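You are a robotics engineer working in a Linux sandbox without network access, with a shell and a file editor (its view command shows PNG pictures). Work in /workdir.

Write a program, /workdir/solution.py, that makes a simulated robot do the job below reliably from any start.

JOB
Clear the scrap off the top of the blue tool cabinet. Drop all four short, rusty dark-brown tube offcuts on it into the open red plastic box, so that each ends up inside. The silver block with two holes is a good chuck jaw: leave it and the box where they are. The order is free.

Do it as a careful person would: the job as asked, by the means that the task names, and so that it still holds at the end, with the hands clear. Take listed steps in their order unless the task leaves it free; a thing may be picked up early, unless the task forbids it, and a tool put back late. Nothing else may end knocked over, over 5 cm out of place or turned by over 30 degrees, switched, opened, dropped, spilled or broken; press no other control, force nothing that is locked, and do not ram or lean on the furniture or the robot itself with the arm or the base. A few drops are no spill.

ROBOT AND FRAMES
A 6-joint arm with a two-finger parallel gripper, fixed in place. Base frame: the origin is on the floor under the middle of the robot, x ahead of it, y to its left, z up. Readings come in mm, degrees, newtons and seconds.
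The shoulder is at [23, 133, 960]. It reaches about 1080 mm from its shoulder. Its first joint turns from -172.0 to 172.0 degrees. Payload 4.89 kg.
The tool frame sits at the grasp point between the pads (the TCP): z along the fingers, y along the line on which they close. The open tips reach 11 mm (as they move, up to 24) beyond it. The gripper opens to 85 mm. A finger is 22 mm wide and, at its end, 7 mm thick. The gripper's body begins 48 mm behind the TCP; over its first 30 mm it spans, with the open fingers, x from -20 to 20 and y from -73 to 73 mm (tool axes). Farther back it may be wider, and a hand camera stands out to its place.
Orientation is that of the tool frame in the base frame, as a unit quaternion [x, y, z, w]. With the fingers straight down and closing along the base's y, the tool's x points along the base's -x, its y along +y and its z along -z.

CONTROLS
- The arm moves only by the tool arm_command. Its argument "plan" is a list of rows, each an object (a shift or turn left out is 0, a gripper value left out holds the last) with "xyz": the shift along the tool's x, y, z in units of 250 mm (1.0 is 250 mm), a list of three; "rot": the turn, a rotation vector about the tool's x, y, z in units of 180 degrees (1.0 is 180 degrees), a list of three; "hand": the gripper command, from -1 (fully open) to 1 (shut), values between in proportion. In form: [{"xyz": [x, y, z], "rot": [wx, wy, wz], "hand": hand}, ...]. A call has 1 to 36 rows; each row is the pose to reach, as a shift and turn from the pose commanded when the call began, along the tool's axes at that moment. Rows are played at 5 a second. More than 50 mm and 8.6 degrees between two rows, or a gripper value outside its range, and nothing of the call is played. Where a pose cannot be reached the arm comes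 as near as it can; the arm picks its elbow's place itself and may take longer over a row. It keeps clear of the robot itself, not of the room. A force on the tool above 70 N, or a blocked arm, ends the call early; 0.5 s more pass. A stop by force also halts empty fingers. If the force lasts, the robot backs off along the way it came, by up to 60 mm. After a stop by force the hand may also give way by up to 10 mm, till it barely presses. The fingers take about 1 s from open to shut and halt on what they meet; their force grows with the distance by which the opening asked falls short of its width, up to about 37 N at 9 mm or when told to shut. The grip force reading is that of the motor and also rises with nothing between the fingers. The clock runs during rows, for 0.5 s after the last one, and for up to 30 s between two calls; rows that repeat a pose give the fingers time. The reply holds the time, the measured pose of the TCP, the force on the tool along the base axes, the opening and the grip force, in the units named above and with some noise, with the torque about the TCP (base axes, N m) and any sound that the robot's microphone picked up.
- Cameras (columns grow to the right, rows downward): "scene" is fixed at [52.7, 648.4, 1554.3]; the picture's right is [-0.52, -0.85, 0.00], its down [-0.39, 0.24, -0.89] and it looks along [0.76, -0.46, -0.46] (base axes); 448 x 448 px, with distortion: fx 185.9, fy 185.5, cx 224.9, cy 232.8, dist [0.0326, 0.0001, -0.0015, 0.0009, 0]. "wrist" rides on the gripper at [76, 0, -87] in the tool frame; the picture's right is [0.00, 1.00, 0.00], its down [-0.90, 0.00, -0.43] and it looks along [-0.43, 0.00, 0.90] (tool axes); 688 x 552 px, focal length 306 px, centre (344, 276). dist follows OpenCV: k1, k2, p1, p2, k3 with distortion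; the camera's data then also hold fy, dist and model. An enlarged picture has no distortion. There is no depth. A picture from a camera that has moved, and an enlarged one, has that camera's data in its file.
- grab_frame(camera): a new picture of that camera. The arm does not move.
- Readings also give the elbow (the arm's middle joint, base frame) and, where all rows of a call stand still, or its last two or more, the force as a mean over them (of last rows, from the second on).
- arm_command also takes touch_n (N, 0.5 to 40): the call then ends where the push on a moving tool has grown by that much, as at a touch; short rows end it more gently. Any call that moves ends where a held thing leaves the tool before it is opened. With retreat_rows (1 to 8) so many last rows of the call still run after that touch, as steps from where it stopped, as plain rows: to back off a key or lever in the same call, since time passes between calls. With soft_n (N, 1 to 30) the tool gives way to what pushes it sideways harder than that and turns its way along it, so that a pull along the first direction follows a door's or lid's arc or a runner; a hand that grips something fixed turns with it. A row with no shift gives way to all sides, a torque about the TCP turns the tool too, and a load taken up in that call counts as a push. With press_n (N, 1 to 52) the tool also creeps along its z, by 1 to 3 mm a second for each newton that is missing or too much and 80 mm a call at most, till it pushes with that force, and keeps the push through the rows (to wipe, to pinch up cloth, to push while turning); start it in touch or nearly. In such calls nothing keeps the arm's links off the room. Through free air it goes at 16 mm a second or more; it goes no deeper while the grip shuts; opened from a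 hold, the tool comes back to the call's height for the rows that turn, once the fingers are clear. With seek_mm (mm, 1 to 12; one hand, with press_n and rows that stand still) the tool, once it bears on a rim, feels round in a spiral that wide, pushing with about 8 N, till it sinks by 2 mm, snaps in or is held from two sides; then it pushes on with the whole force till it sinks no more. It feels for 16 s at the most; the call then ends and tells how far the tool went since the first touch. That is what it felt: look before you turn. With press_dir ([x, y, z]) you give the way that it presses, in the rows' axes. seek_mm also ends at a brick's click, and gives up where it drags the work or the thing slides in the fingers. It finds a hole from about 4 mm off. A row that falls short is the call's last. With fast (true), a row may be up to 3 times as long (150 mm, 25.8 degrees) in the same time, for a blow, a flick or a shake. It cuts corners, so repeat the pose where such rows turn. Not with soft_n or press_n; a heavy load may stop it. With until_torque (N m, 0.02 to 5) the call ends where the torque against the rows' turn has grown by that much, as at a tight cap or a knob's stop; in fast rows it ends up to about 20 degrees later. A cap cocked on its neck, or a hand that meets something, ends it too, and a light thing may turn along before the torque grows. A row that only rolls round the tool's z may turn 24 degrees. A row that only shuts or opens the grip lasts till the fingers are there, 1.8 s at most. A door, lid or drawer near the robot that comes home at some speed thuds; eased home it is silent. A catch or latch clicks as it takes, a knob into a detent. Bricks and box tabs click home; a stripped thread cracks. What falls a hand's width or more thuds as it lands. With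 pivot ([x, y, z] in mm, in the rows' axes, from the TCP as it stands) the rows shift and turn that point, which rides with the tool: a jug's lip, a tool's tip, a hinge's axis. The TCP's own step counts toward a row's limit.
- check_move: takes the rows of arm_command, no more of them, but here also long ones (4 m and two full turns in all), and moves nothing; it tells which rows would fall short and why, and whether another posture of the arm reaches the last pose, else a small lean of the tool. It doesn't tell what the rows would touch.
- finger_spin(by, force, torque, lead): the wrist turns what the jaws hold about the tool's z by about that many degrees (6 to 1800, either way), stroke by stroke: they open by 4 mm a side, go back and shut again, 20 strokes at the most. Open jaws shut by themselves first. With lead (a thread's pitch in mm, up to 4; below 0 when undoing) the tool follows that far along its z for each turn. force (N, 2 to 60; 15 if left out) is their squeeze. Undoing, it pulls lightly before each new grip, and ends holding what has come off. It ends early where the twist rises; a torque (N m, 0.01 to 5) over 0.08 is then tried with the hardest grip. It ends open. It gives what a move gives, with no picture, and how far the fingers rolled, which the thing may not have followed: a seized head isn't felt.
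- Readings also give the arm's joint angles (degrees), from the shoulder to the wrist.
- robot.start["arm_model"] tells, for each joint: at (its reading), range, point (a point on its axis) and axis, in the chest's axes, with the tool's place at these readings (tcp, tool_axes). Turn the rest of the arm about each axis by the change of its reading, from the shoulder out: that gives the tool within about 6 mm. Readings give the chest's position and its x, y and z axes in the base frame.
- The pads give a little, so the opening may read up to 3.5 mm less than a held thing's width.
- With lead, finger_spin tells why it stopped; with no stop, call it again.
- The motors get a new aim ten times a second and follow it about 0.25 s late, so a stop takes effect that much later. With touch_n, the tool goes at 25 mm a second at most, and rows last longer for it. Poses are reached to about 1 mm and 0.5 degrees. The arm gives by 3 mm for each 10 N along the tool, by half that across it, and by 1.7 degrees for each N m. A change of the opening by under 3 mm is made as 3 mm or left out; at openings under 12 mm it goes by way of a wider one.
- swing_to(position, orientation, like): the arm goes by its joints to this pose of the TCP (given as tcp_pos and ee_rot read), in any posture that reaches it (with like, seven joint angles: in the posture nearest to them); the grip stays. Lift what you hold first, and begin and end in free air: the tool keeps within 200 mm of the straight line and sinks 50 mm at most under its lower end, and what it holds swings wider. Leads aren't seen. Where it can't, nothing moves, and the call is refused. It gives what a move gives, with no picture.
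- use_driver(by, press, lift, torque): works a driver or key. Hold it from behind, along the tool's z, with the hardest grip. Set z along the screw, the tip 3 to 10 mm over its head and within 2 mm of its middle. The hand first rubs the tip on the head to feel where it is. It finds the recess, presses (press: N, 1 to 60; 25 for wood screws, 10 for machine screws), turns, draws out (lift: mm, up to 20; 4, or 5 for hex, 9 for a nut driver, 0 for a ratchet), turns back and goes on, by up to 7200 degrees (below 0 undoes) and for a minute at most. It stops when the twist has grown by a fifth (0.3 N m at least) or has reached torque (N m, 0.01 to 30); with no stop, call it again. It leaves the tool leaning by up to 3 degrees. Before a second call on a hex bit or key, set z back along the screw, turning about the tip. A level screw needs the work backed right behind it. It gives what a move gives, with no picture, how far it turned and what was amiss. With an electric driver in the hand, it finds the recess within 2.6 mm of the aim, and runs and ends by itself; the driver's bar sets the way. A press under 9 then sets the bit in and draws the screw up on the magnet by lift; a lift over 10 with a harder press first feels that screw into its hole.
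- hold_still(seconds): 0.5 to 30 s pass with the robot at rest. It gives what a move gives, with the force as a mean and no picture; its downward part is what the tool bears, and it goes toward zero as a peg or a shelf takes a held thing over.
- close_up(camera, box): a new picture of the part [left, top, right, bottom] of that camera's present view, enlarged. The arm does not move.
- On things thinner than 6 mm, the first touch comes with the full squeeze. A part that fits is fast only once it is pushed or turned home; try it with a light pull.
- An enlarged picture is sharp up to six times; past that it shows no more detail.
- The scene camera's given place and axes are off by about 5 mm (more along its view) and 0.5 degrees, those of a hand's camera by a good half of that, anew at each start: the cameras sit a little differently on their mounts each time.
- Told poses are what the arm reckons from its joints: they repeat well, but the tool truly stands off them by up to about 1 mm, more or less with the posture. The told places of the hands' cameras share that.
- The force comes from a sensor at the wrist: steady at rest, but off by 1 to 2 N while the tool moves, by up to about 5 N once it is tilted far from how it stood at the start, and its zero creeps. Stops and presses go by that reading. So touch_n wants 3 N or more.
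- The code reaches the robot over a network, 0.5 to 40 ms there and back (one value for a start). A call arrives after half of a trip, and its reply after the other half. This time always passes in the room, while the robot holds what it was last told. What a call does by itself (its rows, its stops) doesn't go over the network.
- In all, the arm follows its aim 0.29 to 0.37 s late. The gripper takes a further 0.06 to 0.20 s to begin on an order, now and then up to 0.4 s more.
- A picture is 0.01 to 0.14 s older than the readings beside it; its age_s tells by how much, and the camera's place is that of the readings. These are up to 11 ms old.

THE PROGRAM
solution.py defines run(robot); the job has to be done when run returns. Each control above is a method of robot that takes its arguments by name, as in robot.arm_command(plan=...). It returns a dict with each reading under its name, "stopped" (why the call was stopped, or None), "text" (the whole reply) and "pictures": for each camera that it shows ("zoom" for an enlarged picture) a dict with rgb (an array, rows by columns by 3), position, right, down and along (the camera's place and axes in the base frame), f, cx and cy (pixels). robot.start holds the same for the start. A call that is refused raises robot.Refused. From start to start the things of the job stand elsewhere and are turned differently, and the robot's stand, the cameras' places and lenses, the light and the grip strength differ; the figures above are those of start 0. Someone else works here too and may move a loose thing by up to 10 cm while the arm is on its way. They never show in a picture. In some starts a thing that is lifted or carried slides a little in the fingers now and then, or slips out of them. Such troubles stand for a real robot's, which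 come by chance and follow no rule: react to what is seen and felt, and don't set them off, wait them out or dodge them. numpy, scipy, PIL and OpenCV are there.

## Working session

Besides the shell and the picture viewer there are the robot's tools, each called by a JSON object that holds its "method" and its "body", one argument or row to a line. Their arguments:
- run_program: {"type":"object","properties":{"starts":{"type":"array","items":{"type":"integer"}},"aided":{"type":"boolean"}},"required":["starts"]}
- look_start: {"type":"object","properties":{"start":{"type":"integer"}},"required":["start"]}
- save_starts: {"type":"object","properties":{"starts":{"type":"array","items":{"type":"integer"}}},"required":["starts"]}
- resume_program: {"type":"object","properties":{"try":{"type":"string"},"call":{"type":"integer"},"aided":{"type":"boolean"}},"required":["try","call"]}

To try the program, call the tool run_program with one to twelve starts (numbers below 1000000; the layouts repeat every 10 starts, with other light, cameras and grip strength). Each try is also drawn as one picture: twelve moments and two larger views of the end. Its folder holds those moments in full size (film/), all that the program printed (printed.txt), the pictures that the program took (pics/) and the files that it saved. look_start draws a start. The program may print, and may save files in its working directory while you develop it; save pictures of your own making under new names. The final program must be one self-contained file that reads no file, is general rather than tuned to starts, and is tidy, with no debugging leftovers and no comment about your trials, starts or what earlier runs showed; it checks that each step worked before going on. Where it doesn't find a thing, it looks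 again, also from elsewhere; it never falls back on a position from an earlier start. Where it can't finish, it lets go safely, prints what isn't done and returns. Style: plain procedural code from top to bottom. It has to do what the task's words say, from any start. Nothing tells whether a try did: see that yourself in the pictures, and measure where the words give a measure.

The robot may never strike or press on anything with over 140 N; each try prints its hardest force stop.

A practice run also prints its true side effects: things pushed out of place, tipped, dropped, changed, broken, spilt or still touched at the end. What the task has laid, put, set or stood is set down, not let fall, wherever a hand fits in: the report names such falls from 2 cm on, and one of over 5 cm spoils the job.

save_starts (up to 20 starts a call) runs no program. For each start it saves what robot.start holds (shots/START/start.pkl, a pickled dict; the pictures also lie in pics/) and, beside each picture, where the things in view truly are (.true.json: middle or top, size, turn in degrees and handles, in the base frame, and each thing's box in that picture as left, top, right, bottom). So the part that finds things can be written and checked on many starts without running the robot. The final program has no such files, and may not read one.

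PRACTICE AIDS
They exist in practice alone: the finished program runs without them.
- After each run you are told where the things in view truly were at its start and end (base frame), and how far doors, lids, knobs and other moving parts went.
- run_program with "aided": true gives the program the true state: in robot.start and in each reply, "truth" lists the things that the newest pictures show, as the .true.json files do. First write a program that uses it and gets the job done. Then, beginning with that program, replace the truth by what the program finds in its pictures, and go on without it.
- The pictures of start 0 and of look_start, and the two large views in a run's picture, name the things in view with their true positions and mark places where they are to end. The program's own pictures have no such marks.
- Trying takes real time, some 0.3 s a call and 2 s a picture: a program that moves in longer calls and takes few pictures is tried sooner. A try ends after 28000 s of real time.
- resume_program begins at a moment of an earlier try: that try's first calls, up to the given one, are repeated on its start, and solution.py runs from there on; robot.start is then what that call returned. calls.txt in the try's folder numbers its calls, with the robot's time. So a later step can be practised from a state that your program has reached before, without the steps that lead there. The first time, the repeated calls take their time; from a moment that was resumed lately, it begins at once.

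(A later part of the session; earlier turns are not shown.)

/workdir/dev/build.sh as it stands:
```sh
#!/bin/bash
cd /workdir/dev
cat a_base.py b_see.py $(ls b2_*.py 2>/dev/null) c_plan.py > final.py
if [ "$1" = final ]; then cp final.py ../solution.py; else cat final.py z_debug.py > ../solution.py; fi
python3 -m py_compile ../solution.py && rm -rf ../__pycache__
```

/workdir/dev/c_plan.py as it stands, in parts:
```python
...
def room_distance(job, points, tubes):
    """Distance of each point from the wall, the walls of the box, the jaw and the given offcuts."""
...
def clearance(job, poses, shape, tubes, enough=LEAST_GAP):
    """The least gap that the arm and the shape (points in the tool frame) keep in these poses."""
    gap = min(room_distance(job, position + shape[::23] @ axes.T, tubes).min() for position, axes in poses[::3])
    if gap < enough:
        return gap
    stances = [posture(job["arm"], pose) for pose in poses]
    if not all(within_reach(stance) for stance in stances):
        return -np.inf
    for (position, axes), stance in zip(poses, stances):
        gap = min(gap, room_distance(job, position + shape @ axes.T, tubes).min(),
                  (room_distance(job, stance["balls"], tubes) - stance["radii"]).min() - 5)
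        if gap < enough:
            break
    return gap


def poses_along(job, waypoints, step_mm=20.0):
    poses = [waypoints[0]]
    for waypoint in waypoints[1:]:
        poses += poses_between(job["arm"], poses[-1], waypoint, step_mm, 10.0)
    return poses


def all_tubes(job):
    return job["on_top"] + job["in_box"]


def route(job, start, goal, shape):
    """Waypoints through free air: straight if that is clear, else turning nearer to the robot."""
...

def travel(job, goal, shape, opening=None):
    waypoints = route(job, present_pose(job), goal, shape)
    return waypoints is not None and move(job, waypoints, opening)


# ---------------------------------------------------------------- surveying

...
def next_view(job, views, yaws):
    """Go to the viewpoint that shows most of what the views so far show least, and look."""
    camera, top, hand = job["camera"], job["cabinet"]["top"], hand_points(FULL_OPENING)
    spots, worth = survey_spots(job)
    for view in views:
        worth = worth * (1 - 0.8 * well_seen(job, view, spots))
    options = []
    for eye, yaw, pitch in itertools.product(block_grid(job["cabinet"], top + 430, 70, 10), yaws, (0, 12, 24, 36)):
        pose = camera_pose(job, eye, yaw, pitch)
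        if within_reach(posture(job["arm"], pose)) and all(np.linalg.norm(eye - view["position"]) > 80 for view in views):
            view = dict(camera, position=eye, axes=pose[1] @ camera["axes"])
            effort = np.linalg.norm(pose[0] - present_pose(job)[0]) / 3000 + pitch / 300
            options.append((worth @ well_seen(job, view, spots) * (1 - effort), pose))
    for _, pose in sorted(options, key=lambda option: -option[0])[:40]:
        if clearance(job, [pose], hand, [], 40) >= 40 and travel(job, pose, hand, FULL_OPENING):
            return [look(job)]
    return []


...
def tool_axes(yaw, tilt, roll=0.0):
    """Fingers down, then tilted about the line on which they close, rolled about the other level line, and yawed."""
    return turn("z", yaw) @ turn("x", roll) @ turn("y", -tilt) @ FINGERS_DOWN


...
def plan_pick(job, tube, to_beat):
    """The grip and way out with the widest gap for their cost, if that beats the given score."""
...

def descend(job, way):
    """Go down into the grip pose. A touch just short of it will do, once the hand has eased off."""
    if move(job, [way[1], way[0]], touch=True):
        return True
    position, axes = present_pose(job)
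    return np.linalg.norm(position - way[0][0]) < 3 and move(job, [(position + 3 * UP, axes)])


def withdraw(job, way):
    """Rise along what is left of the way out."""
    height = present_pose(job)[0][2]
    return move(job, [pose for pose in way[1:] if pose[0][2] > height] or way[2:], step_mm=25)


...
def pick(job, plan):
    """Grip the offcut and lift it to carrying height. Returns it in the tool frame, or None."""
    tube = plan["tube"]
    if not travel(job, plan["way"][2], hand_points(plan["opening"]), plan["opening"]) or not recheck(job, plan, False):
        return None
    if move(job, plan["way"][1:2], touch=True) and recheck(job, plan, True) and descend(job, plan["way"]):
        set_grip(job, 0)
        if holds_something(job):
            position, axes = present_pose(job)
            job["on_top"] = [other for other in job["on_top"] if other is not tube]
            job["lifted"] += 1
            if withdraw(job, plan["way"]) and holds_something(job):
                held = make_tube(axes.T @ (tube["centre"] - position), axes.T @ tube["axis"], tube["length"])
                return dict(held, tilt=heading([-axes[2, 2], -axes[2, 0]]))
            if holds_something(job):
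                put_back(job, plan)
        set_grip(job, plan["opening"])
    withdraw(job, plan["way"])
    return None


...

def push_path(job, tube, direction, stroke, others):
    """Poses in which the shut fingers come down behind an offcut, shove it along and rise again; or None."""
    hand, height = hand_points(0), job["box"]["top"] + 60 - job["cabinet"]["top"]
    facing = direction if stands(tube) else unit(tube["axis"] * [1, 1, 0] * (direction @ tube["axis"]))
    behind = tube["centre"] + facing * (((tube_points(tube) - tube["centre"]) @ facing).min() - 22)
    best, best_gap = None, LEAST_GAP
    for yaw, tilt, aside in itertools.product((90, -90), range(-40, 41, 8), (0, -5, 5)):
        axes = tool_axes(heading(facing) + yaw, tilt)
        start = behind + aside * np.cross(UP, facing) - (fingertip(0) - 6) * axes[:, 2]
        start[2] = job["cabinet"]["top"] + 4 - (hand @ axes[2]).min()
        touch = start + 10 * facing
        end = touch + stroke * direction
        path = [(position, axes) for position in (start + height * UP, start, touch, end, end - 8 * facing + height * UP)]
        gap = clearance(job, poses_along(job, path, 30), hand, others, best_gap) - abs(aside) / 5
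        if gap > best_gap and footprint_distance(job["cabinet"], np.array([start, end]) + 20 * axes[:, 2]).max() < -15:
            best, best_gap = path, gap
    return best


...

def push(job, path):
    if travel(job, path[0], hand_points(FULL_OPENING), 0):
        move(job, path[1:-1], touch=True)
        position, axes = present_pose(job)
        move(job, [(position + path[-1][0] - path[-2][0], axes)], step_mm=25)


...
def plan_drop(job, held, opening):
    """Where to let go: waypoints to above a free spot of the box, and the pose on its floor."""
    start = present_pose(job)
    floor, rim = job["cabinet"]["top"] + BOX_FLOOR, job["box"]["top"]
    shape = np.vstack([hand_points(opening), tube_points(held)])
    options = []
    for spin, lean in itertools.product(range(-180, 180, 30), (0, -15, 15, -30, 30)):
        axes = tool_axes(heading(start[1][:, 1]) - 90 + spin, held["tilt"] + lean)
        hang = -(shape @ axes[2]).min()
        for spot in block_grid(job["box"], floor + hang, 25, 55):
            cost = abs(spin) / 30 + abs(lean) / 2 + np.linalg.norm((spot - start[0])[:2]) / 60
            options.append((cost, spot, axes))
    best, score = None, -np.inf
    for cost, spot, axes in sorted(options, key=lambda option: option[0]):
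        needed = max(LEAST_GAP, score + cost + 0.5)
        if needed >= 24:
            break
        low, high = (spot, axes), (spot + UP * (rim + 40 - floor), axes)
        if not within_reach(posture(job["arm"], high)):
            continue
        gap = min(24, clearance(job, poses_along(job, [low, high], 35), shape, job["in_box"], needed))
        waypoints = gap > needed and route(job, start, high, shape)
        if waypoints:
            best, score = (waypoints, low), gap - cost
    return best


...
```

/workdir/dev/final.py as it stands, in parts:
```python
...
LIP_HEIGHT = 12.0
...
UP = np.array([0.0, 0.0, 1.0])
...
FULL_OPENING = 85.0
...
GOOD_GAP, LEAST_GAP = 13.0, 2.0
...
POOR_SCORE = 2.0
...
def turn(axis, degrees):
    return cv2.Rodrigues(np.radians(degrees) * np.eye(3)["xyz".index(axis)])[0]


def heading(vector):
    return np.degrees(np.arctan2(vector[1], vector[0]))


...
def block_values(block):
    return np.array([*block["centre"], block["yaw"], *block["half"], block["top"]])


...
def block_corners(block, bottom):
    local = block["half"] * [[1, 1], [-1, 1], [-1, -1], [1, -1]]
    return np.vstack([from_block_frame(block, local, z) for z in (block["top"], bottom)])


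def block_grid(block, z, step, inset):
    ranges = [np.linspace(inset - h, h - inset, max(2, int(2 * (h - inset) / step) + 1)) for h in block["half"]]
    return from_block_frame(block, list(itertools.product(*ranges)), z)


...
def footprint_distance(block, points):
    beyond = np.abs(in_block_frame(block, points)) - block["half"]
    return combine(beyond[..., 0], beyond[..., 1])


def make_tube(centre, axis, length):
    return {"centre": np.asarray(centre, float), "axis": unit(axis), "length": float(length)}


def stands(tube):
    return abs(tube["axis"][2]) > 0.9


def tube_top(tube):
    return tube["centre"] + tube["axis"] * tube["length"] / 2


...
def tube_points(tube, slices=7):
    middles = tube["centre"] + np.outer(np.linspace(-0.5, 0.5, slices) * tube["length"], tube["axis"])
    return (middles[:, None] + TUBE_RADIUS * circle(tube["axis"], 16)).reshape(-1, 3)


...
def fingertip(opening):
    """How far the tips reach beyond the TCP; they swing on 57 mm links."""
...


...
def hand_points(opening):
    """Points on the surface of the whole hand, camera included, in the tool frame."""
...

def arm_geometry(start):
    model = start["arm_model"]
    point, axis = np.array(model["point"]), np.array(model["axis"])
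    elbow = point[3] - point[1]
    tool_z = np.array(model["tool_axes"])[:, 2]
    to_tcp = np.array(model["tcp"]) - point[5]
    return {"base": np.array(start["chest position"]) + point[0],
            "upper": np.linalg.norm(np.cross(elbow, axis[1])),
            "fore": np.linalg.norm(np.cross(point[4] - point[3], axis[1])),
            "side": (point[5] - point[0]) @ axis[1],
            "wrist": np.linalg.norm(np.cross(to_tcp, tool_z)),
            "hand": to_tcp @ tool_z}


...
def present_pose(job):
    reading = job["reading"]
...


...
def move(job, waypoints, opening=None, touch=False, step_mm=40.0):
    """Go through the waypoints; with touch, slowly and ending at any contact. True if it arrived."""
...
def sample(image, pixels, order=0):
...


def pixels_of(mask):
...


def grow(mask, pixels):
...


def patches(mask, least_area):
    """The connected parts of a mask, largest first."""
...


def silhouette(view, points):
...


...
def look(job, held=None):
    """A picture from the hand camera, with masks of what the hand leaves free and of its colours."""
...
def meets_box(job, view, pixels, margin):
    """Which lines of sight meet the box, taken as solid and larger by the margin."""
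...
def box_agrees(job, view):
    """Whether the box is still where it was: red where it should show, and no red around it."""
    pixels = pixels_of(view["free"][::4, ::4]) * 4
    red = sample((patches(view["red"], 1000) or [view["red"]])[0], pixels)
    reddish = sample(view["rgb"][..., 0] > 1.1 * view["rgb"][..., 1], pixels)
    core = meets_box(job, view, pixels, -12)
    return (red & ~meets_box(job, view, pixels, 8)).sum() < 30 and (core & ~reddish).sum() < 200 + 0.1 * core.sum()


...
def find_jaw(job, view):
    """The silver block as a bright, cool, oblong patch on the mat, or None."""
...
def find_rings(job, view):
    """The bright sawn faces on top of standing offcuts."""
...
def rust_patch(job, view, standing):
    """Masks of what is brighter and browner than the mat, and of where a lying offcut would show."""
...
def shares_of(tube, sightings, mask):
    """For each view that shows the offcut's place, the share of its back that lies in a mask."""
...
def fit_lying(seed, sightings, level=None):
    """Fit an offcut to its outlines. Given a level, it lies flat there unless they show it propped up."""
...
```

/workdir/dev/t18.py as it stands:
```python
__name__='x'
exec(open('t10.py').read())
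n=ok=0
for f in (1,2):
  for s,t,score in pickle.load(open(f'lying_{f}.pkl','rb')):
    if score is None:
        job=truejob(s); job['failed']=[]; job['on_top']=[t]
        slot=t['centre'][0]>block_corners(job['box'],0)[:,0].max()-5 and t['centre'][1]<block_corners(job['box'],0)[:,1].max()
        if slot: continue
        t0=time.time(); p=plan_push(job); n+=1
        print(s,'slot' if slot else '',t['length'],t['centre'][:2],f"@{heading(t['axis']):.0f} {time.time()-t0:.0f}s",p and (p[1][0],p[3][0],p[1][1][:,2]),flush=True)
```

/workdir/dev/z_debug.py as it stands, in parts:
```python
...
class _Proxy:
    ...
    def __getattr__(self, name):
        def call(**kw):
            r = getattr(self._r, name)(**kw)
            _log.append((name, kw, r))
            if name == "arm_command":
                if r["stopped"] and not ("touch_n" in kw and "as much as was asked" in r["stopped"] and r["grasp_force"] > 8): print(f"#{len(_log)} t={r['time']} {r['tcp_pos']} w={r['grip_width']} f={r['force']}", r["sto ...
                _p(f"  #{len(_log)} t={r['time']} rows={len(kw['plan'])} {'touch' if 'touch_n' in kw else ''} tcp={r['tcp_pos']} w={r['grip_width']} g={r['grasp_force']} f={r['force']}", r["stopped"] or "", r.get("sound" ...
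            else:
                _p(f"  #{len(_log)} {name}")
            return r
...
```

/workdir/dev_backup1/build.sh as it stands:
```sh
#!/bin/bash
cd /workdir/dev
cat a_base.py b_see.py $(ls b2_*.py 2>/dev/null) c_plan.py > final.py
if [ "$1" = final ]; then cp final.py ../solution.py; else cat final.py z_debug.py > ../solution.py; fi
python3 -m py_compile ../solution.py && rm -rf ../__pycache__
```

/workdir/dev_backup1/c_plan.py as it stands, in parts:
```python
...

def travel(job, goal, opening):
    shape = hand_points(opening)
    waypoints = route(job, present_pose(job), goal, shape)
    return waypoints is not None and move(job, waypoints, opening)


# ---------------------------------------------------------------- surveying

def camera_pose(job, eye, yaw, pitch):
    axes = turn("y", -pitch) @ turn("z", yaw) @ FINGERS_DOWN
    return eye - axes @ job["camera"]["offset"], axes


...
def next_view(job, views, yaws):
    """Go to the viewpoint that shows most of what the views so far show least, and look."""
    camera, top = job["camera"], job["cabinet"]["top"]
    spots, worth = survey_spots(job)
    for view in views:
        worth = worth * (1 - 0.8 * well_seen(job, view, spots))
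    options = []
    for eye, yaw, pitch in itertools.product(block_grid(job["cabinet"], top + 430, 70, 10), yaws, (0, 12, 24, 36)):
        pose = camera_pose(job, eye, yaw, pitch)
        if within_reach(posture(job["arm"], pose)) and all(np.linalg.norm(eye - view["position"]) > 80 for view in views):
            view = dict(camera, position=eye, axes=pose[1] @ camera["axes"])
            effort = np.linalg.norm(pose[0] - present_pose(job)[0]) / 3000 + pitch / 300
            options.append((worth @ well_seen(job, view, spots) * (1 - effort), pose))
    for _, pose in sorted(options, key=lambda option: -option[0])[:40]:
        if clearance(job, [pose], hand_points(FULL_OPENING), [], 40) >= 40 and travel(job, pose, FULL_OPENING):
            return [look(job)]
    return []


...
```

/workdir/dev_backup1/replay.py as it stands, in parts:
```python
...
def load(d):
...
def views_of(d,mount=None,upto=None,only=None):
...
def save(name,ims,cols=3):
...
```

```bash
cd /workdir/runs && grep -v grab_frame 013_start48/log.txt | awk '/plan_push/{p=1} p' | grep -E "choose_pick|left the tool|plan_push|rows=3 |recheck|take_stock|first_s" | cut -c1-190 | sed 's/| in .*//' | head -48; grep first_s 013_start48/log.txt; echo; grep -v grab_frame 013_start38/log.txt | awk '/plan_push/{p=1} p' | grep -E "choose_pick|left the tool|plan_push|recheck|take_stock" | cut -c1-190 | sed 's/| in .*//' | head -14
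```

```text
plan_push (7.6s) (array([ 719.8, -113.7,  993.1]), array([635.4, -84.3, 993.1]))
take_stock (1.2s) top L[ 583.7 -118.5  978. ]L89@22 
take_stock (1.3s) top L[ 584.5 -118.6  978. ]L89@22 
choose_pick (0.5s) L[ 584.5 -118.6  978. ]L89@22 score 3.1 gap 6.5 open 43 z [0.15, -0.38, -0.91] yaw 22 [615.9 -96.6 997.6] [ 615.9  -66.1 1207.1]
recheck (0.4s) True L[ 583.1 -117.7  978. ]L89@22
recheck (0.4s) False L[ 583.1 -117.7  978. ]L89@22
take_stock (1.2s) top L[ 583.5 -118.4  978. ]L89@22 
take_stock (1.3s) top L[ 584.6 -118.5  978. ]L88@22 
choose_pick (0.5s) L[ 584.6 -118.5  978. ]L88@22 score 2.4 gap 6.5 open 43 z [0.15, -0.38, -0.91] yaw -158 [615.9 -96.8 997.6] [ 615.9  -66.2 1207.1]
recheck (0.5s) True L[ 584.4 -117.6  978. ]L88@20
recheck (0.5s) True L[ 586.2 -119.9  978. ]L88@21
  #172 t=501.2 rows=3 touch tcp=[617.5, -98.0, 998.0] w=43.2 g=0.2 f=[-0.8, -0.1, -0.1]  
  #173 t=502.8 rows=3  tcp=[617.5, -97.7, 998.7] w=28.3 g=22.7 f=[-1.4, 0.8, 2.0]  
  #174 t=503.9 rows=11  tcp=[617.9, -93.5, 1039.8] w=0.0 g=18.4 f=[-0.3, -0.1, -0.6] stopped in row 3: the held thing left the tool; the commanded pose is now the measured one 
  #175 t=505.7 rows=3  tcp=[617.7, -93.5, 1040.0] w=42.7 g=0.0 f=[-0.5, 0.1, -0.7]  
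take_stock (1.3s) top L[ 586.8 -124.5  978. ]L89@18 
take_stock (1.4s) top L[ 587.3 -124.5  978. ]L89@18 
choose_pick (0.4s) None
plan_push (34.2s) (array([645.4, -88.5, 992.2]), array([596. , -88.7, 992.2]))
take_stock (1.5s) top L[ 547.9 -123.4  978. ]L89@19 
take_stock (1.4s) top L[ 548.7 -123.9  978. ]L88@19 
choose_pick (0.4s) L[ 548.7 -123.9  978. ]L88@19 score 1.1 gap 2.3 open 43 z [0.13, -0.38, -0.91] yaw 19 [ 581.  -103.6  997.6] [ 581.   -73.  1207.1]
plan_push (46.1s) None
recheck (0.4s) True L[ 546.5 -124.   978. ]L88@20
recheck (0.5s) True L[ 545.9 -124.3  978. ]L88@19
  #196 t=635.7 rows=3 touch tcp=[578.1, -103.3, 997.7] w=43.2 g=0.1 f=[-0.7, 0.0, 0.3]  
  #197 t=637.3 rows=3  tcp=[578.2, -103.2, 997.8] w=29.3 g=22.4 f=[-0.4, -0.1, 0.7]  
  #198 t=638.7 rows=11  tcp=[577.6, -94.3, 1066.3] w=0.0 g=17.7 f=[-0.7, 0.1, 0.0] stopped in row 4: the held thing left the tool; the commanded pose is now the measured one 
  #199 t=640.5 rows=3  tcp=[577.9, -94.3, 1066.2] w=43.2 g=0.2 f=[-0.3, 0.0, -0.2]  
take_stock (1.5s) top L[ 557.5 -134.8  978. ]L89@4 
take_stock (1.6s) top L[ 558.2 -135.   978. ]L89@4 
take_stock (1.9s) top L[ 558.2 -135.   978. ]L89@4 
choose_pick (0.3s) None
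plan_push (22.7s) None
take_stock (1.4s) top L[ 557.4 -134.9  978. ]L89@4 
choose_pick (0.4s) None
plan_push (22.9s) None
take_stock (1.3s) top L[ 557.8 -134.3  978. ]L89@4 
take_stock (1.4s) top L[ 558.4 -134.5  978. ]L89@4 
choose_pick (0.4s) None
plan_push (22.7s) None
take_stock (1.3s) top L[ 558.2 -139.2  978. ]L89@3 
take_stock (1.5s) top L[ 558.  -135.7  978. ]L89@3 
first_survey (2.5s) mount [-0.1  1.   1.6  0.2  0.2 -0. ] cab [ 708.5 -200.8    0.1  217.6  329.   963. ]

plan_push (7.4s) (array([ 721.3, -109.9,  990.1]), array([636.8, -80.9, 990.1]))
take_stock (0.9s) top L[ 586.2 -117.5  975. ]L90@25 
take_stock (0.8s) top L[ 586.6 -118.6  975. ]L91@24 
choose_pick (0.7s) L[ 586.6 -118.6  975. ]L91@24 score 3.0 gap 6.2 open 43 z [-0.14, -0.36, -0.92] yaw 24 [624.3 -95.5 994. ] [ 624.3  -64.9 1204.5]
recheck (0.4s) True L[ 586.8 -118.   975. ]L91@25
recheck (0.5s) False L[ 586.8 -118.   975. ]L91@25
take_stock (0.9s) top L[ 586.2 -117.8  975. ]L90@25 
take_stock (0.6s) top L[ 586.5 -118.7  975. ]L91@25 
choose_pick (0.7s) L[ 586.5 -118.7  975. ]L91@25 score 2.5 gap 6.5 open 43 z [-0.14, -0.36, -0.92] yaw -155 [624.2 -95.4 994. ] [ 656.1  -14.3 1204.5]
recheck (0.5s) True L[ 585.9 -119.3  975. ]L91@27
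recheck (0.5s) True L[ 585.  -119.9  975. ]L91@25
take_stock (0.8s) top  
```

```bash
cd /workdir/dev && grep -E "rows=3 .*g=[1-9][0-9]" ../runs/013_start48/log.txt | grep -o "w=.* g=[0-9.]*" | tr '\n' ' '; cat > t19.py <<'EOF'
exec(open('replay.py').read())
import sys
ims=[]
for a in sys.argv[1:]:
    d,call=a.split(':'); call=int(call)
    start,log,snaps=load(d); sn=[s for k,s in snaps if k<call][-1]
    job,views,_=views_of(d,sn['mount'],only=[call]); job.update(sn); v=views[0]; job['reading']=v['reading']
    rings=find_rings(job,v); jaw=find_jaw(job,v)
    print(d,call,'box',box_agrees(job,v),'jaw',jaw and jaw['centre'],job['jaw']['centre'],'rings',[(r['point'],round(r['trust'],2)) for r in rings],'known',[(tube_top(t) if stands(t) else t['centre']) for t in job['on_top']])
    im=v['rgb'].copy()
    for t in job['on_top']:
        if stands(t): continue
        s=[rust_patch(job,v,[o for o in all_tubes(job) if o is not t])]
        f=fit_lying(t,s); print('  ',shares_of(t,s,'rust'),f['centre']-t['centre'],heading(f['axis']),heading(t['axis']),f['length'],shares_of(f,s,'rust'))
        im[s[0]['rust']&grow(~s[0]['rust'],1)]=(0,255,0); im[s[0]['open']&grow(~s[0]['open'],1)]=(255,255,0)
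        m=silhouette(v,tube_points(t)); im[m&grow(~m,1)]=(255,0,255)
    ims.append(im)
save('chk',ims,2)
EOF
python3 t19.py 013_start48:160 013_start38:123 013_start48:23 013_start43:26
```

```text
w=30.0 g=22.4 w=30.0 g=22.5 w=30.0 g=23.0 w=30.0 g=22.8 w=29.5 g=22.9 w=29.5 g=23.1 w=29.5 g=22.4 w=29.5 g=22.4 w=28.3 g=22.7 w=29.3 g=22.4 013_start48 160 box False jaw None [734.9  -9.4] rings [] known [array([ 584.5, -118.6,  978. ])]
   [0.9] [-2.4  0.7  0. ] 20.698056412445016 21.90284669292579 87.37841318091417 [1.]
013_start38 123 box False jaw None [734.8 -11.8] rings [] known [array([ 586.6, -118.6,  975. ])]
   [0.8] [-1.4  3.3  0. ] 23.061403913044057 24.363470865496577 89.63631161245307 [1.]
013_start48 23 box True jaw None [735.2 -10.7] rings [(array([ 559.7,   95.8, 1017. ]), np.float64(1.0))] known [array([ 780.1,  -87.3, 1013.5]), array([ 626.4,   72.4, 1022. ]), array([ 890.8,  -27. , 1051.8]), array([668. ,  50.1, 978. ])]
   [1.] [-3.   0.2  0. ] 40.695841741733055 40.614995764566686 71.76271934837061 [1.]
013_start43 26 box True jaw None [749.6  79.4] rings [] known [array([ 578.7,  103.4, 1018.5]), array([ 718.5,  156.2, 1011.2]), array([ 958. ,   27.8, 1051.8])]
```

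View /workdir/pics/chk.png

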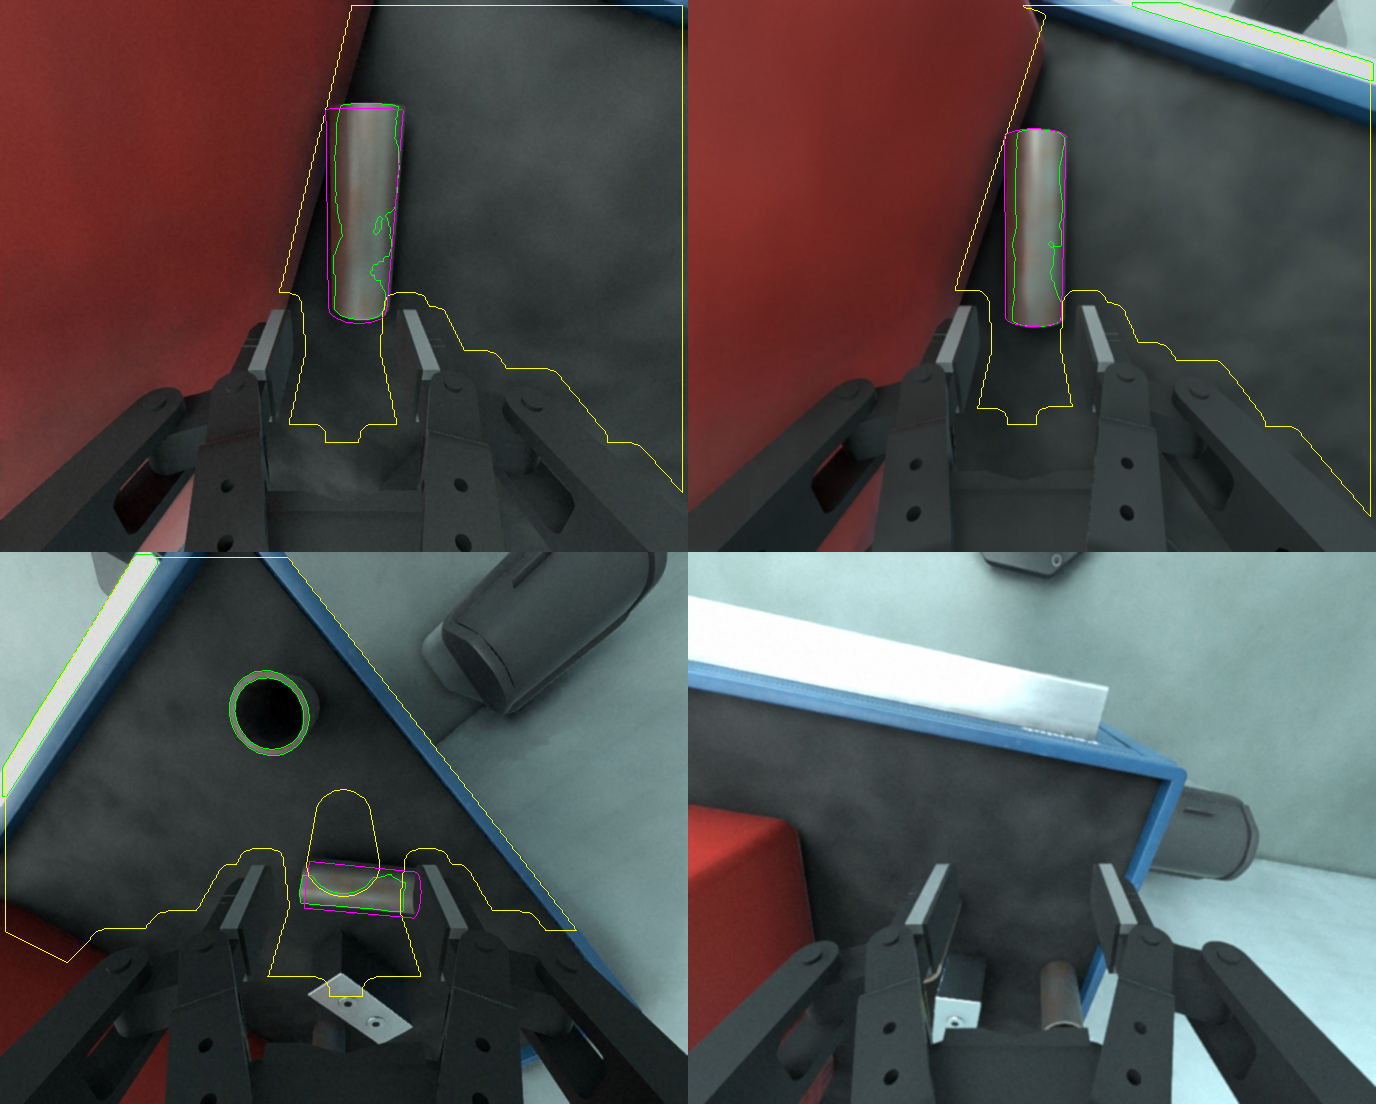

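```bash
cd /workdir/dev && cat > t20.py <<'EOF'
exec(open('replay.py').read())
import sys
for a in sys.argv[1:]:
    d,call=a.split(':'); call=int(call)
    start,log,snaps=load(d); sn=[s for k,s in snaps if k<call][-1]
    job,views,_=views_of(d,sn['mount'],only=[call]); job.update(sn); view=views[0]
    pixels = pixels_of(view["free"][::4, ::4]) * 4
    red = sample((patches(view["red"], 1000) or [view["red"]])[0], pixels)
    reddish = sample(view["rgb"][..., 0] > 1.1 * view["rgb"][..., 1], pixels)
    core = meets_box(job, view, pixels, -12)
    print(view['position'],footprint_distance(job['box'],view['position']),block_values(job['box']),red.sum(),[(m,int((red & ~meets_box(job, view, pixels, m)).sum())) for m in (0,4,8,12,16)],core.sum(),(core&~reddish).sum(), block_corners(job['box'],0)[:4,:2].tolist())
    print([ (k,block_values(s['box'])) for k,s in snaps][::6])
EOF
python3 t20.py 013_start48:160 013_start38:123 | sed 's/\([0-9]\.[0-9]\)[0-9]*/\1/g'; python3 - <<'EOF'
import json
for t in json.load(open('/workdir/shots/8/pics/000_scene.true.json'))['things']:
    if 'box' in t['name']: print(t)
EOF
```

```text
[ 531.9  -88.6 1104.4] 62.2 [ 703.  -293.     2.7  197.3  150.  1132.5] 7651 [(0, 77), (4, 62), (8, 45), (12, 30), (16, 14)] 7025 0 [[893.0, -133.8], [498.8, -152.4], [513.0, -452.1], [907.1, -433.5]]
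[(6, array([ 703. , -293. ,    2.7,  197.3,  150. , 1132.5])), (58, array([ 703. , -293. ,    2.7,  197.3,  150. , 1132.5])), (125, array([ 703. , -293. ,    2.7,  197.3,  150. , 1132.5])), (165, array([ 703. , -293. ,    2.7,  197.3,  150. , 1132.5])), (204, array([ 703. , -293. ,    2.7,  197.3,  150. , 1132.5])), (222, array([ 703. , -293. ,    2.7,  197.3,  150. , 1132.5]))]
[ 565.6  -82.1 1127.4] 68.9 [ 704.5 -294.7    2.8  198.5  150.3 1130.5] 7380 [(0, 57), (4, 43), (8, 30), (12, 18), (16, 11)] 6822 0 [[895.3, -134.8], [498.8, -154.3], [513.6, -454.5], [910.1, -435.0]]
[(6, array([ 704.5, -294.7,    2.8,  198.5,  150.3, 1130.5])), (57, array([ 704.5, -294.7,    2.8,  198.5,  150.3, 1130.5])), (117, array([ 704.5, -294.7,    2.8,  198.5,  150.3, 1130.5]))]
{'name': 'scrap box', 'centre': [705.0, -293.0, 1045.0], 'size': [300.0, 400.0, 170.0], 'yaw': -87.0, 'tilt': 0, 'foot_top_z': [960.0, 1130.0], 'box': [184, 193, 250, 241]}
```

```bash
cd /workdir/dev && python3 - <<'EOF'
s=open('b_see.py').read()
s=s.replace('''    return (red & ~meets_box(job, view, pixels, 8)).sum() < 30 and (core & ~reddish).sum() < 200 + 0.1 * core.sum()''',
'''    stray = red & ~meets_box(job, view, pixels, 8)
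    return stray.sum() < 30 + 0.012 * red.sum() and (core & ~reddish).sum() < 200 + 0.1 * core.sum()''')
open('b_see.py','w').write(s)
s=open('c_plan.py').read()
a=s.index('def descend'); b=s.index('def withdraw')
s=s[:a]+'''def descend(job, plan):
    """Go down into the grip. Beside a lying offcut the fingertips feel for the mat, then ease off it."""
    (position, axes), tube = plan["way"][0], plan["tube"]
    if stands(tube):
        return move(job, plan["way"][1::-1], touch=True)
    if move(job, plan["way"][1::-1] + [(position - 10 * UP, axes)], touch=True):
        return True
    reached = present_pose(job)[0]
    width = min(round(np.ptp(tube_points(tube) @ axes[:, 1])), FULL_OPENING)
    growth = hang(hand_points(width), axes) - hang(hand_points(plan["opening"]), axes)
    return reached[2] < position[2] + 3 and move(job, [(reached + (max(growth, 0) + 1) * UP, axes)])


'''+s[b:]
s=s.replace('descend(job, plan["way"]):','descend(job, plan):')
s=s.replace('''        hang = -(shape @ axes[2]).min()
        for spot in block_grid(job["box"], floor + hang, 25, 55):''','''        for spot in block_grid(job["box"], floor + hang(shape, axes), 25, 55):''')
a=s.index('def push_path'); b=s.index('def push(job')
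s=s[:a]+'''def pushed(tube, facing, direction, stroke):
    """The offcut after a shove. The rear end of a lying one follows the fingers; its front stays in line."""
    shift = stroke * direction
    if stands(tube):
        return dict(tube, centre=tube["centre"] + shift)
    aside = shift - (shift @ facing) * facing
    span = np.sqrt(max(tube["length"] ** 2 - aside @ aside, 0)) * facing - aside
    return make_tube(tube["centre"] - facing * tube["length"] / 2 + shift + span / 2, span, tube["length"])


def push_path(job, tube, facing, shift, others):
    """Poses in which the shut fingers come down behind an offcut, shove it along and rise again; or None."""
    hand, height = hand_points(0), job["box"]["top"] + 60 - job["cabinet"]["top"]
    behind = tube["centre"] + facing * (((tube_points(tube) - tube["centre"]) @ facing).min() - 22)
    near_lip = footprint_distance(job["cabinet"], np.array([behind, behind + shift])).max() > -15
    best, best_gap = None, LEAST_GAP
    for yaw, tilt, aside in itertools.product((90, -90), range(-40, 41, 8), (0, -5, 5)):
        axes = tool_axes(heading(facing) + yaw, tilt)
        start = behind + aside * np.cross(UP, facing) - (fingertip(0) - 6) * axes[:, 2]
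        start[2] = job["cabinet"]["top"] + 3 + near_lip * LIP_HEIGHT + hang(hand, axes)
        end = start + 10 * facing + shift
        path = [(position, axes) for position in (start + height * UP, start, end - shift, end, end - 8 * facing + height * UP)]
        gap = clearance(job, poses_along(job, path, 30), hand, others, best_gap) - abs(aside) / 5
        if gap > best_gap:
            best, best_gap = path, gap
    return best


def plan_push(job, score):
    """The shove that brings an offcut to where it has the best grip, if that is well above this score."""
    best, score = None, 2 * score
    for stroke, tube in itertools.product((40, 80, 120, 180, 250), job["on_top"]):
        others = [other for other in all_tubes(job) if other is not tube]
        allowed = min(room_distance(job, tube_points(tube), others).min() - 3, GOOD_GAP)
        sides, slants = (range(0, 360, 30), [0]) if stands(tube) else ((0, 180), (22, -22, 11, -11, 0))
        for side, slant in itertools.product(sides, slants):
            facing, direction = [turn("z", heading(tube["axis"]) + side + angle)[:, 0] for angle in (0, slant)]
            stages = [pushed(tube, facing, direction, step) for step in range(10, stroke + 1, 10)]
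            swept = np.vstack([tube_points(stage) for stage in stages])
            if (abs(stages[-1]["axis"] @ tube["axis"]) < 0.8 or room_distance(job, swept, others).min() < allowed
                    or footprint_distance(job["cabinet"], swept).max() > 2):
                continue
            grip = plan_pick(dict(job, on_top=others), stages[-1], score)
            path = grip and push_path(job, tube, facing, stroke * direction, others)
            if path:
                best, score = path, 1.2 * grip["score"]
        if score > 2 * POOR_SCORE:
            break
    return best


'''+s[b:]
open('c_plan.py','w').write(s)
s=open('a_base.py').read()
s=s.replace('''def arm_geometry(start):''','''def hang(shape, axes):
    """How far a shape in the tool frame reaches below the TCP."""
    return -(shape @ axes[2]).min()


def arm_geometry(start):''')
open('a_base.py','w').write(s)
EOF
./build.sh; sed -i 's/plan_push(job)/plan_push(job,0.0)/' t18.py; python3 t18.py; cat final.py x_lay2.py z_debug.py > ../solution.py
```

```text
1  90.0 [901.7 -15.1] @179 8s None
1  50.0 [909.  -10.4] @167 11s None
1  90.0 [751.4 -15.4] @180 4s (array([818.5,  -3.6, 990.1]), array([730. ,  12.1, 990.1]), array([-0. , -0.4, -0.9]))
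2  90.0 [785.4 -76.4] @146 8s None
3  90.0 [557.  -92.8] @90 3s (array([ 540.3, -159.7,  991.2]), array([556.1, -71.3, 991.2]), array([ 0.6, -0. , -0.8]))
3  90.0 [753.8 -23.4] @180 5s (array([820.9, -14.5, 991.9]), array([699.9,  31.3, 991.9]), array([-0. , -0.5, -0.8]))
6  90.0 [827.5 -24.7] @-180 6s None
6  90.0 [ 683.4 -462.3] @-180 3s None
2  74.0 [627.3  -1.6] @25 4s (array([572.7, -24.1, 988. ]), array([620.7, -10.4, 988. ]), array([ 0.1, -0.1, -1. ]))
6  74.0 [799.1 -16.2] @165 8s None
6  74.0 [909.5  29.1] @93 4s None
8  90.0 [ 726.9 -471. ] @8 8s None
8  58.0 [ 717.  -463.6] @-166 12s None
8  90.0 [ 690.3 -130.1] @-178 6s (array([ 756.8, -115.5,  988.1]), array([634. , -74.9, 988.1]), array([ 0. , -0.4, -0.9]))
8  50.0 [ 903.1 -474.8] @93 0s None
8  90.0 [ 688.5 -118.3] @176 2s (array([ 756.2, -111.2,  988.1]), array([710.4, -92.7, 988.1]), array([-0. , -0.4, -0.9]))
```

{"method": "run_program", "body": {
  "starts": [48,58]
}}

```text
start 48: the program ran to its end; ended at 472 s after 166 calls; force stops 0; side effects: none; picture: runs/014_start48/film.png
truly, at the start (base frame, mm): rusty offcut middle [780.0, -88.0, 985.0], turned -26.0 degrees; scrap box middle [705.0, -293.0, 1045.0], turned -87.0 degrees; rusty offcut middle [625.0, 74.0, 989.0], turned -156.0 degrees; rusty offcut middle [891.0, -27.0, 1005.0], turned -49.0 degrees; rusty offcut middle [626.0, -2.0, 997.0], turned -63.0 degrees
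truly, at the end (base frame, mm): rusty offcut middle [795.0, -330.0, 989.0], turned -32.0 degrees; scrap box middle [705.0, -293.0, 1045.0], turned -87.0 degrees; rusty offcut middle [612.0, -250.0, 979.0], turned 166.0 degrees; rusty offcut middle [709.0, -350.0, 979.0], turned -104.0 degrees; rusty offcut middle [718.0, -248.0, 979.0], turned -46.0 degrees
truly, parts that move: top tool cabinet drawer slides from 0 (shut) to 375 (open) mm: 0 at the start, 0 to 0 on the way, 0 at the end; second tool cabinet drawer slides from 0 (shut) to 375 (open) mm: 0 at the start, 0 to 0 on the way, 0 at the end; third tool cabinet drawer slides from 0 (shut) to 375 (open) mm: 0 at the start, 0 to 0 on the way, 0 at the end; fourth tool cabinet drawer slides from 0 (shut) to 375 (open) mm: 0 at the start, 0 to 0 on the way, 0 at the end
#13 t=33.1 [626.6, -2.2, 1183.1] w=0.0 f=[0.0, -0.2, -0.3] stopped in row 8: the held thing left the tool; the commanded pose is now the measured one 
#25 recheck False True
#39 t=98.9 [566.1, 34.9, 1134.0] w=0.0 f=[-0.5, 0.1, -0.2] stopped in row 7: the held thing left the tool; the commanded pose is now the measured one 
push (array([ 588.8, -117.3,  993.1]), array([667.1, -74.2, 993.1]))
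#152 t=437.3 [677.8, -91.3, 989.9] w=43.2 f=[-0.5, -0.1, 1.3] stopped in row 4: the force on the tool changed by as much as was asked; the commanded pose now lies on the ro 
Done: all 4 offcuts are in the box.

start 58: the program ran to its end; ended at 395 s after 135 calls; force stops 0; side effects: none; picture: runs/014_start58/film.png
truly, at the start (base frame, mm): rusty offcut middle [780.0, -88.0, 985.0], turned -26.0 degrees; scrap box middle [705.0, -293.0, 1045.0], turned -87.0 degrees; rusty offcut middle [625.0, 74.0, 989.0], turned -156.0 degrees; rusty offcut middle [891.0, -27.0, 1005.0], turned -49.0 degrees; rusty offcut middle [626.0, -2.0, 997.0], turned -63.0 degrees
truly, at the end (base frame, mm): rusty offcut middle [720.0, -336.0, 989.0], turned -23.0 degrees; scrap box middle [705.0, -293.0, 1045.0], turned -87.0 degrees; rusty offcut middle [717.0, -253.0, 993.0], turned -157.0 degrees; rusty offcut middle [590.0, -377.0, 979.0], turned 146.0 degrees; rusty offcut middle [638.0, -256.0, 1001.0], turned -63.0 degrees
truly, parts that move: top tool cabinet drawer slides from 0 (shut) to 375 (open) mm: 0 at the start, 0 to 0 on the way, 0 at the end; second tool cabinet drawer slides from 0 (shut) to 375 (open) mm: 0 at the start, 0 to 0 on the way, 0 at the end; third tool cabinet drawer slides from 0 (shut) to 375 (open) mm: 0 at the start, 0 to 0 on the way, 0 at the end; fourth tool cabinet drawer slides from 0 (shut) to 375 (open) mm: 0 at the start, 0 to 0 on the way, 0 at the end
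#46 recheck False True
#93 t=254.3 [624.7, -14.0, 979.8] w=54.5 f=[0.6, -0.8, 1.0] stopped in row 4: the force on the tool changed by as much as was asked; the commanded pose now lies on the ro 
push (array([ 718.9, -109.5,  989.1]), array([634.3, -80.7, 989.1]))
#123 t=366.6 [622.2, -92.8, 990.4] w=43.5 f=[0.5, -0.6, 2.1] stopped in row 4: the force on the tool changed by as much as was asked; the commanded pose now lies on the ro 
Done: all 4 offcuts are in the box.
```

```bash
cd /workdir/dev && python3 - <<'EOF'
s=open('c_plan.py').read()
a=s.index('def travel'); b=s.index('# ---------------------------------------------------------------- surveying')
s=s[:a]+'''def travel(job, goal, opening):
    """Take the empty hand to a pose and set its opening: on the way, or on arrival where room is short."""
    present = min(round(job["reading"]["grip_width"]), FULL_OPENING)
    for on_the_way in (opening, present):
        waypoints = route(job, present_pose(job), goal, np.vstack([hand_points(present), hand_points(on_the_way)]))
        if waypoints:
            return move(job, waypoints, on_the_way) and (on_the_way == opening or move(job, [goal] * 4, opening))
    waypoints = route(job, present_pose(job), goal, hand_points(opening))
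    return waypoints is not None and move(job, waypoints, opening)


'''+s[b:]
print(s.count('travel('))
EOF
grep -n "travel(" c_plan.py x_lay*.py
```

```text
5
c_plan.py:66:def travel(job, goal, shape, opening=None):
c_plan.py:114:        if clearance(job, [pose], hand, [], 40) >= 40 and travel(job, pose, hand, FULL_OPENING):
c_plan.py:358:    if not travel(job, plan["way"][2], hand_points(plan["opening"]), plan["opening"]) or not recheck(job, plan, False):
c_plan.py:430:    if travel(job, path[0], hand_points(FULL_OPENING), 0):
c_plan.py:505:        travel(job, plan["way"][2], np.vstack([hand_points(2 * TUBE_RADIUS), tube_points(held)]))
x_lay.py:18:        if travel(job, high, shape):
x_lay2.py:15:        travel(job, (spot + 210 * UP, axes), shape); move(job, [(spot, axes)]); set_grip(job, 70); move(job, [(spot + 210 * UP, axes)])
x_lay2.py:20:    travel(job, (spot + 210 * UP, axes), shape); move(job, [(spot, axes)], touch=True); set_grip(job, 50); move(job, [(spot + 210 * UP, axes)])
```

```bash
cd /workdir/dev && python3 - <<'EOF'
s=open('c_plan.py').read()
s=s.replace('''    for _, pose in sorted(options, key=lambda option: -option[0])[:40]:
        if clearance(job, [pose], hand, [], 40) >= 40 and travel(job, pose, hand, FULL_OPENING):
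            return [look(job)]
    return []
''','''    poses = [pose for _, pose in sorted(options, key=lambda option: -option[0])[:40]]
    for opening, pose in itertools.product((FULL_OPENING, round(job["reading"]["grip_width"])), poses):
        if clearance(job, [pose], hand_points(opening), [], 40) >= 40 and travel(job, pose, hand_points(opening), opening):
            return [look(job)]
    return []
''')
s=s.replace('''    camera, top, hand = job["camera"], job["cabinet"]["top"], hand_points(FULL_OPENING)
''','''    camera, top = job["camera"], job["cabinet"]["top"]
''')
open('c_plan.py','w').write(s)
s=open('z_debug.py').read()
s=s.replace('''and r["grasp_force"] > 8): print(f"#{len(_log)} t={r['time']} {r['tcp_pos']} w={r['grip_width']} f={r['force']}", r["stopped"][:110], r.get("sound", ""))''','''and (r["grasp_force"] > 8 or r["tcp_pos"][2] < 1000)): print(f"#{len(_log)} {r['tcp_pos']} w={r['grip_width']}", r["stopped"][17:45])''')
open('z_debug.py','w').write(s)
EOF
./build.sh
```

```text
(no output)
```

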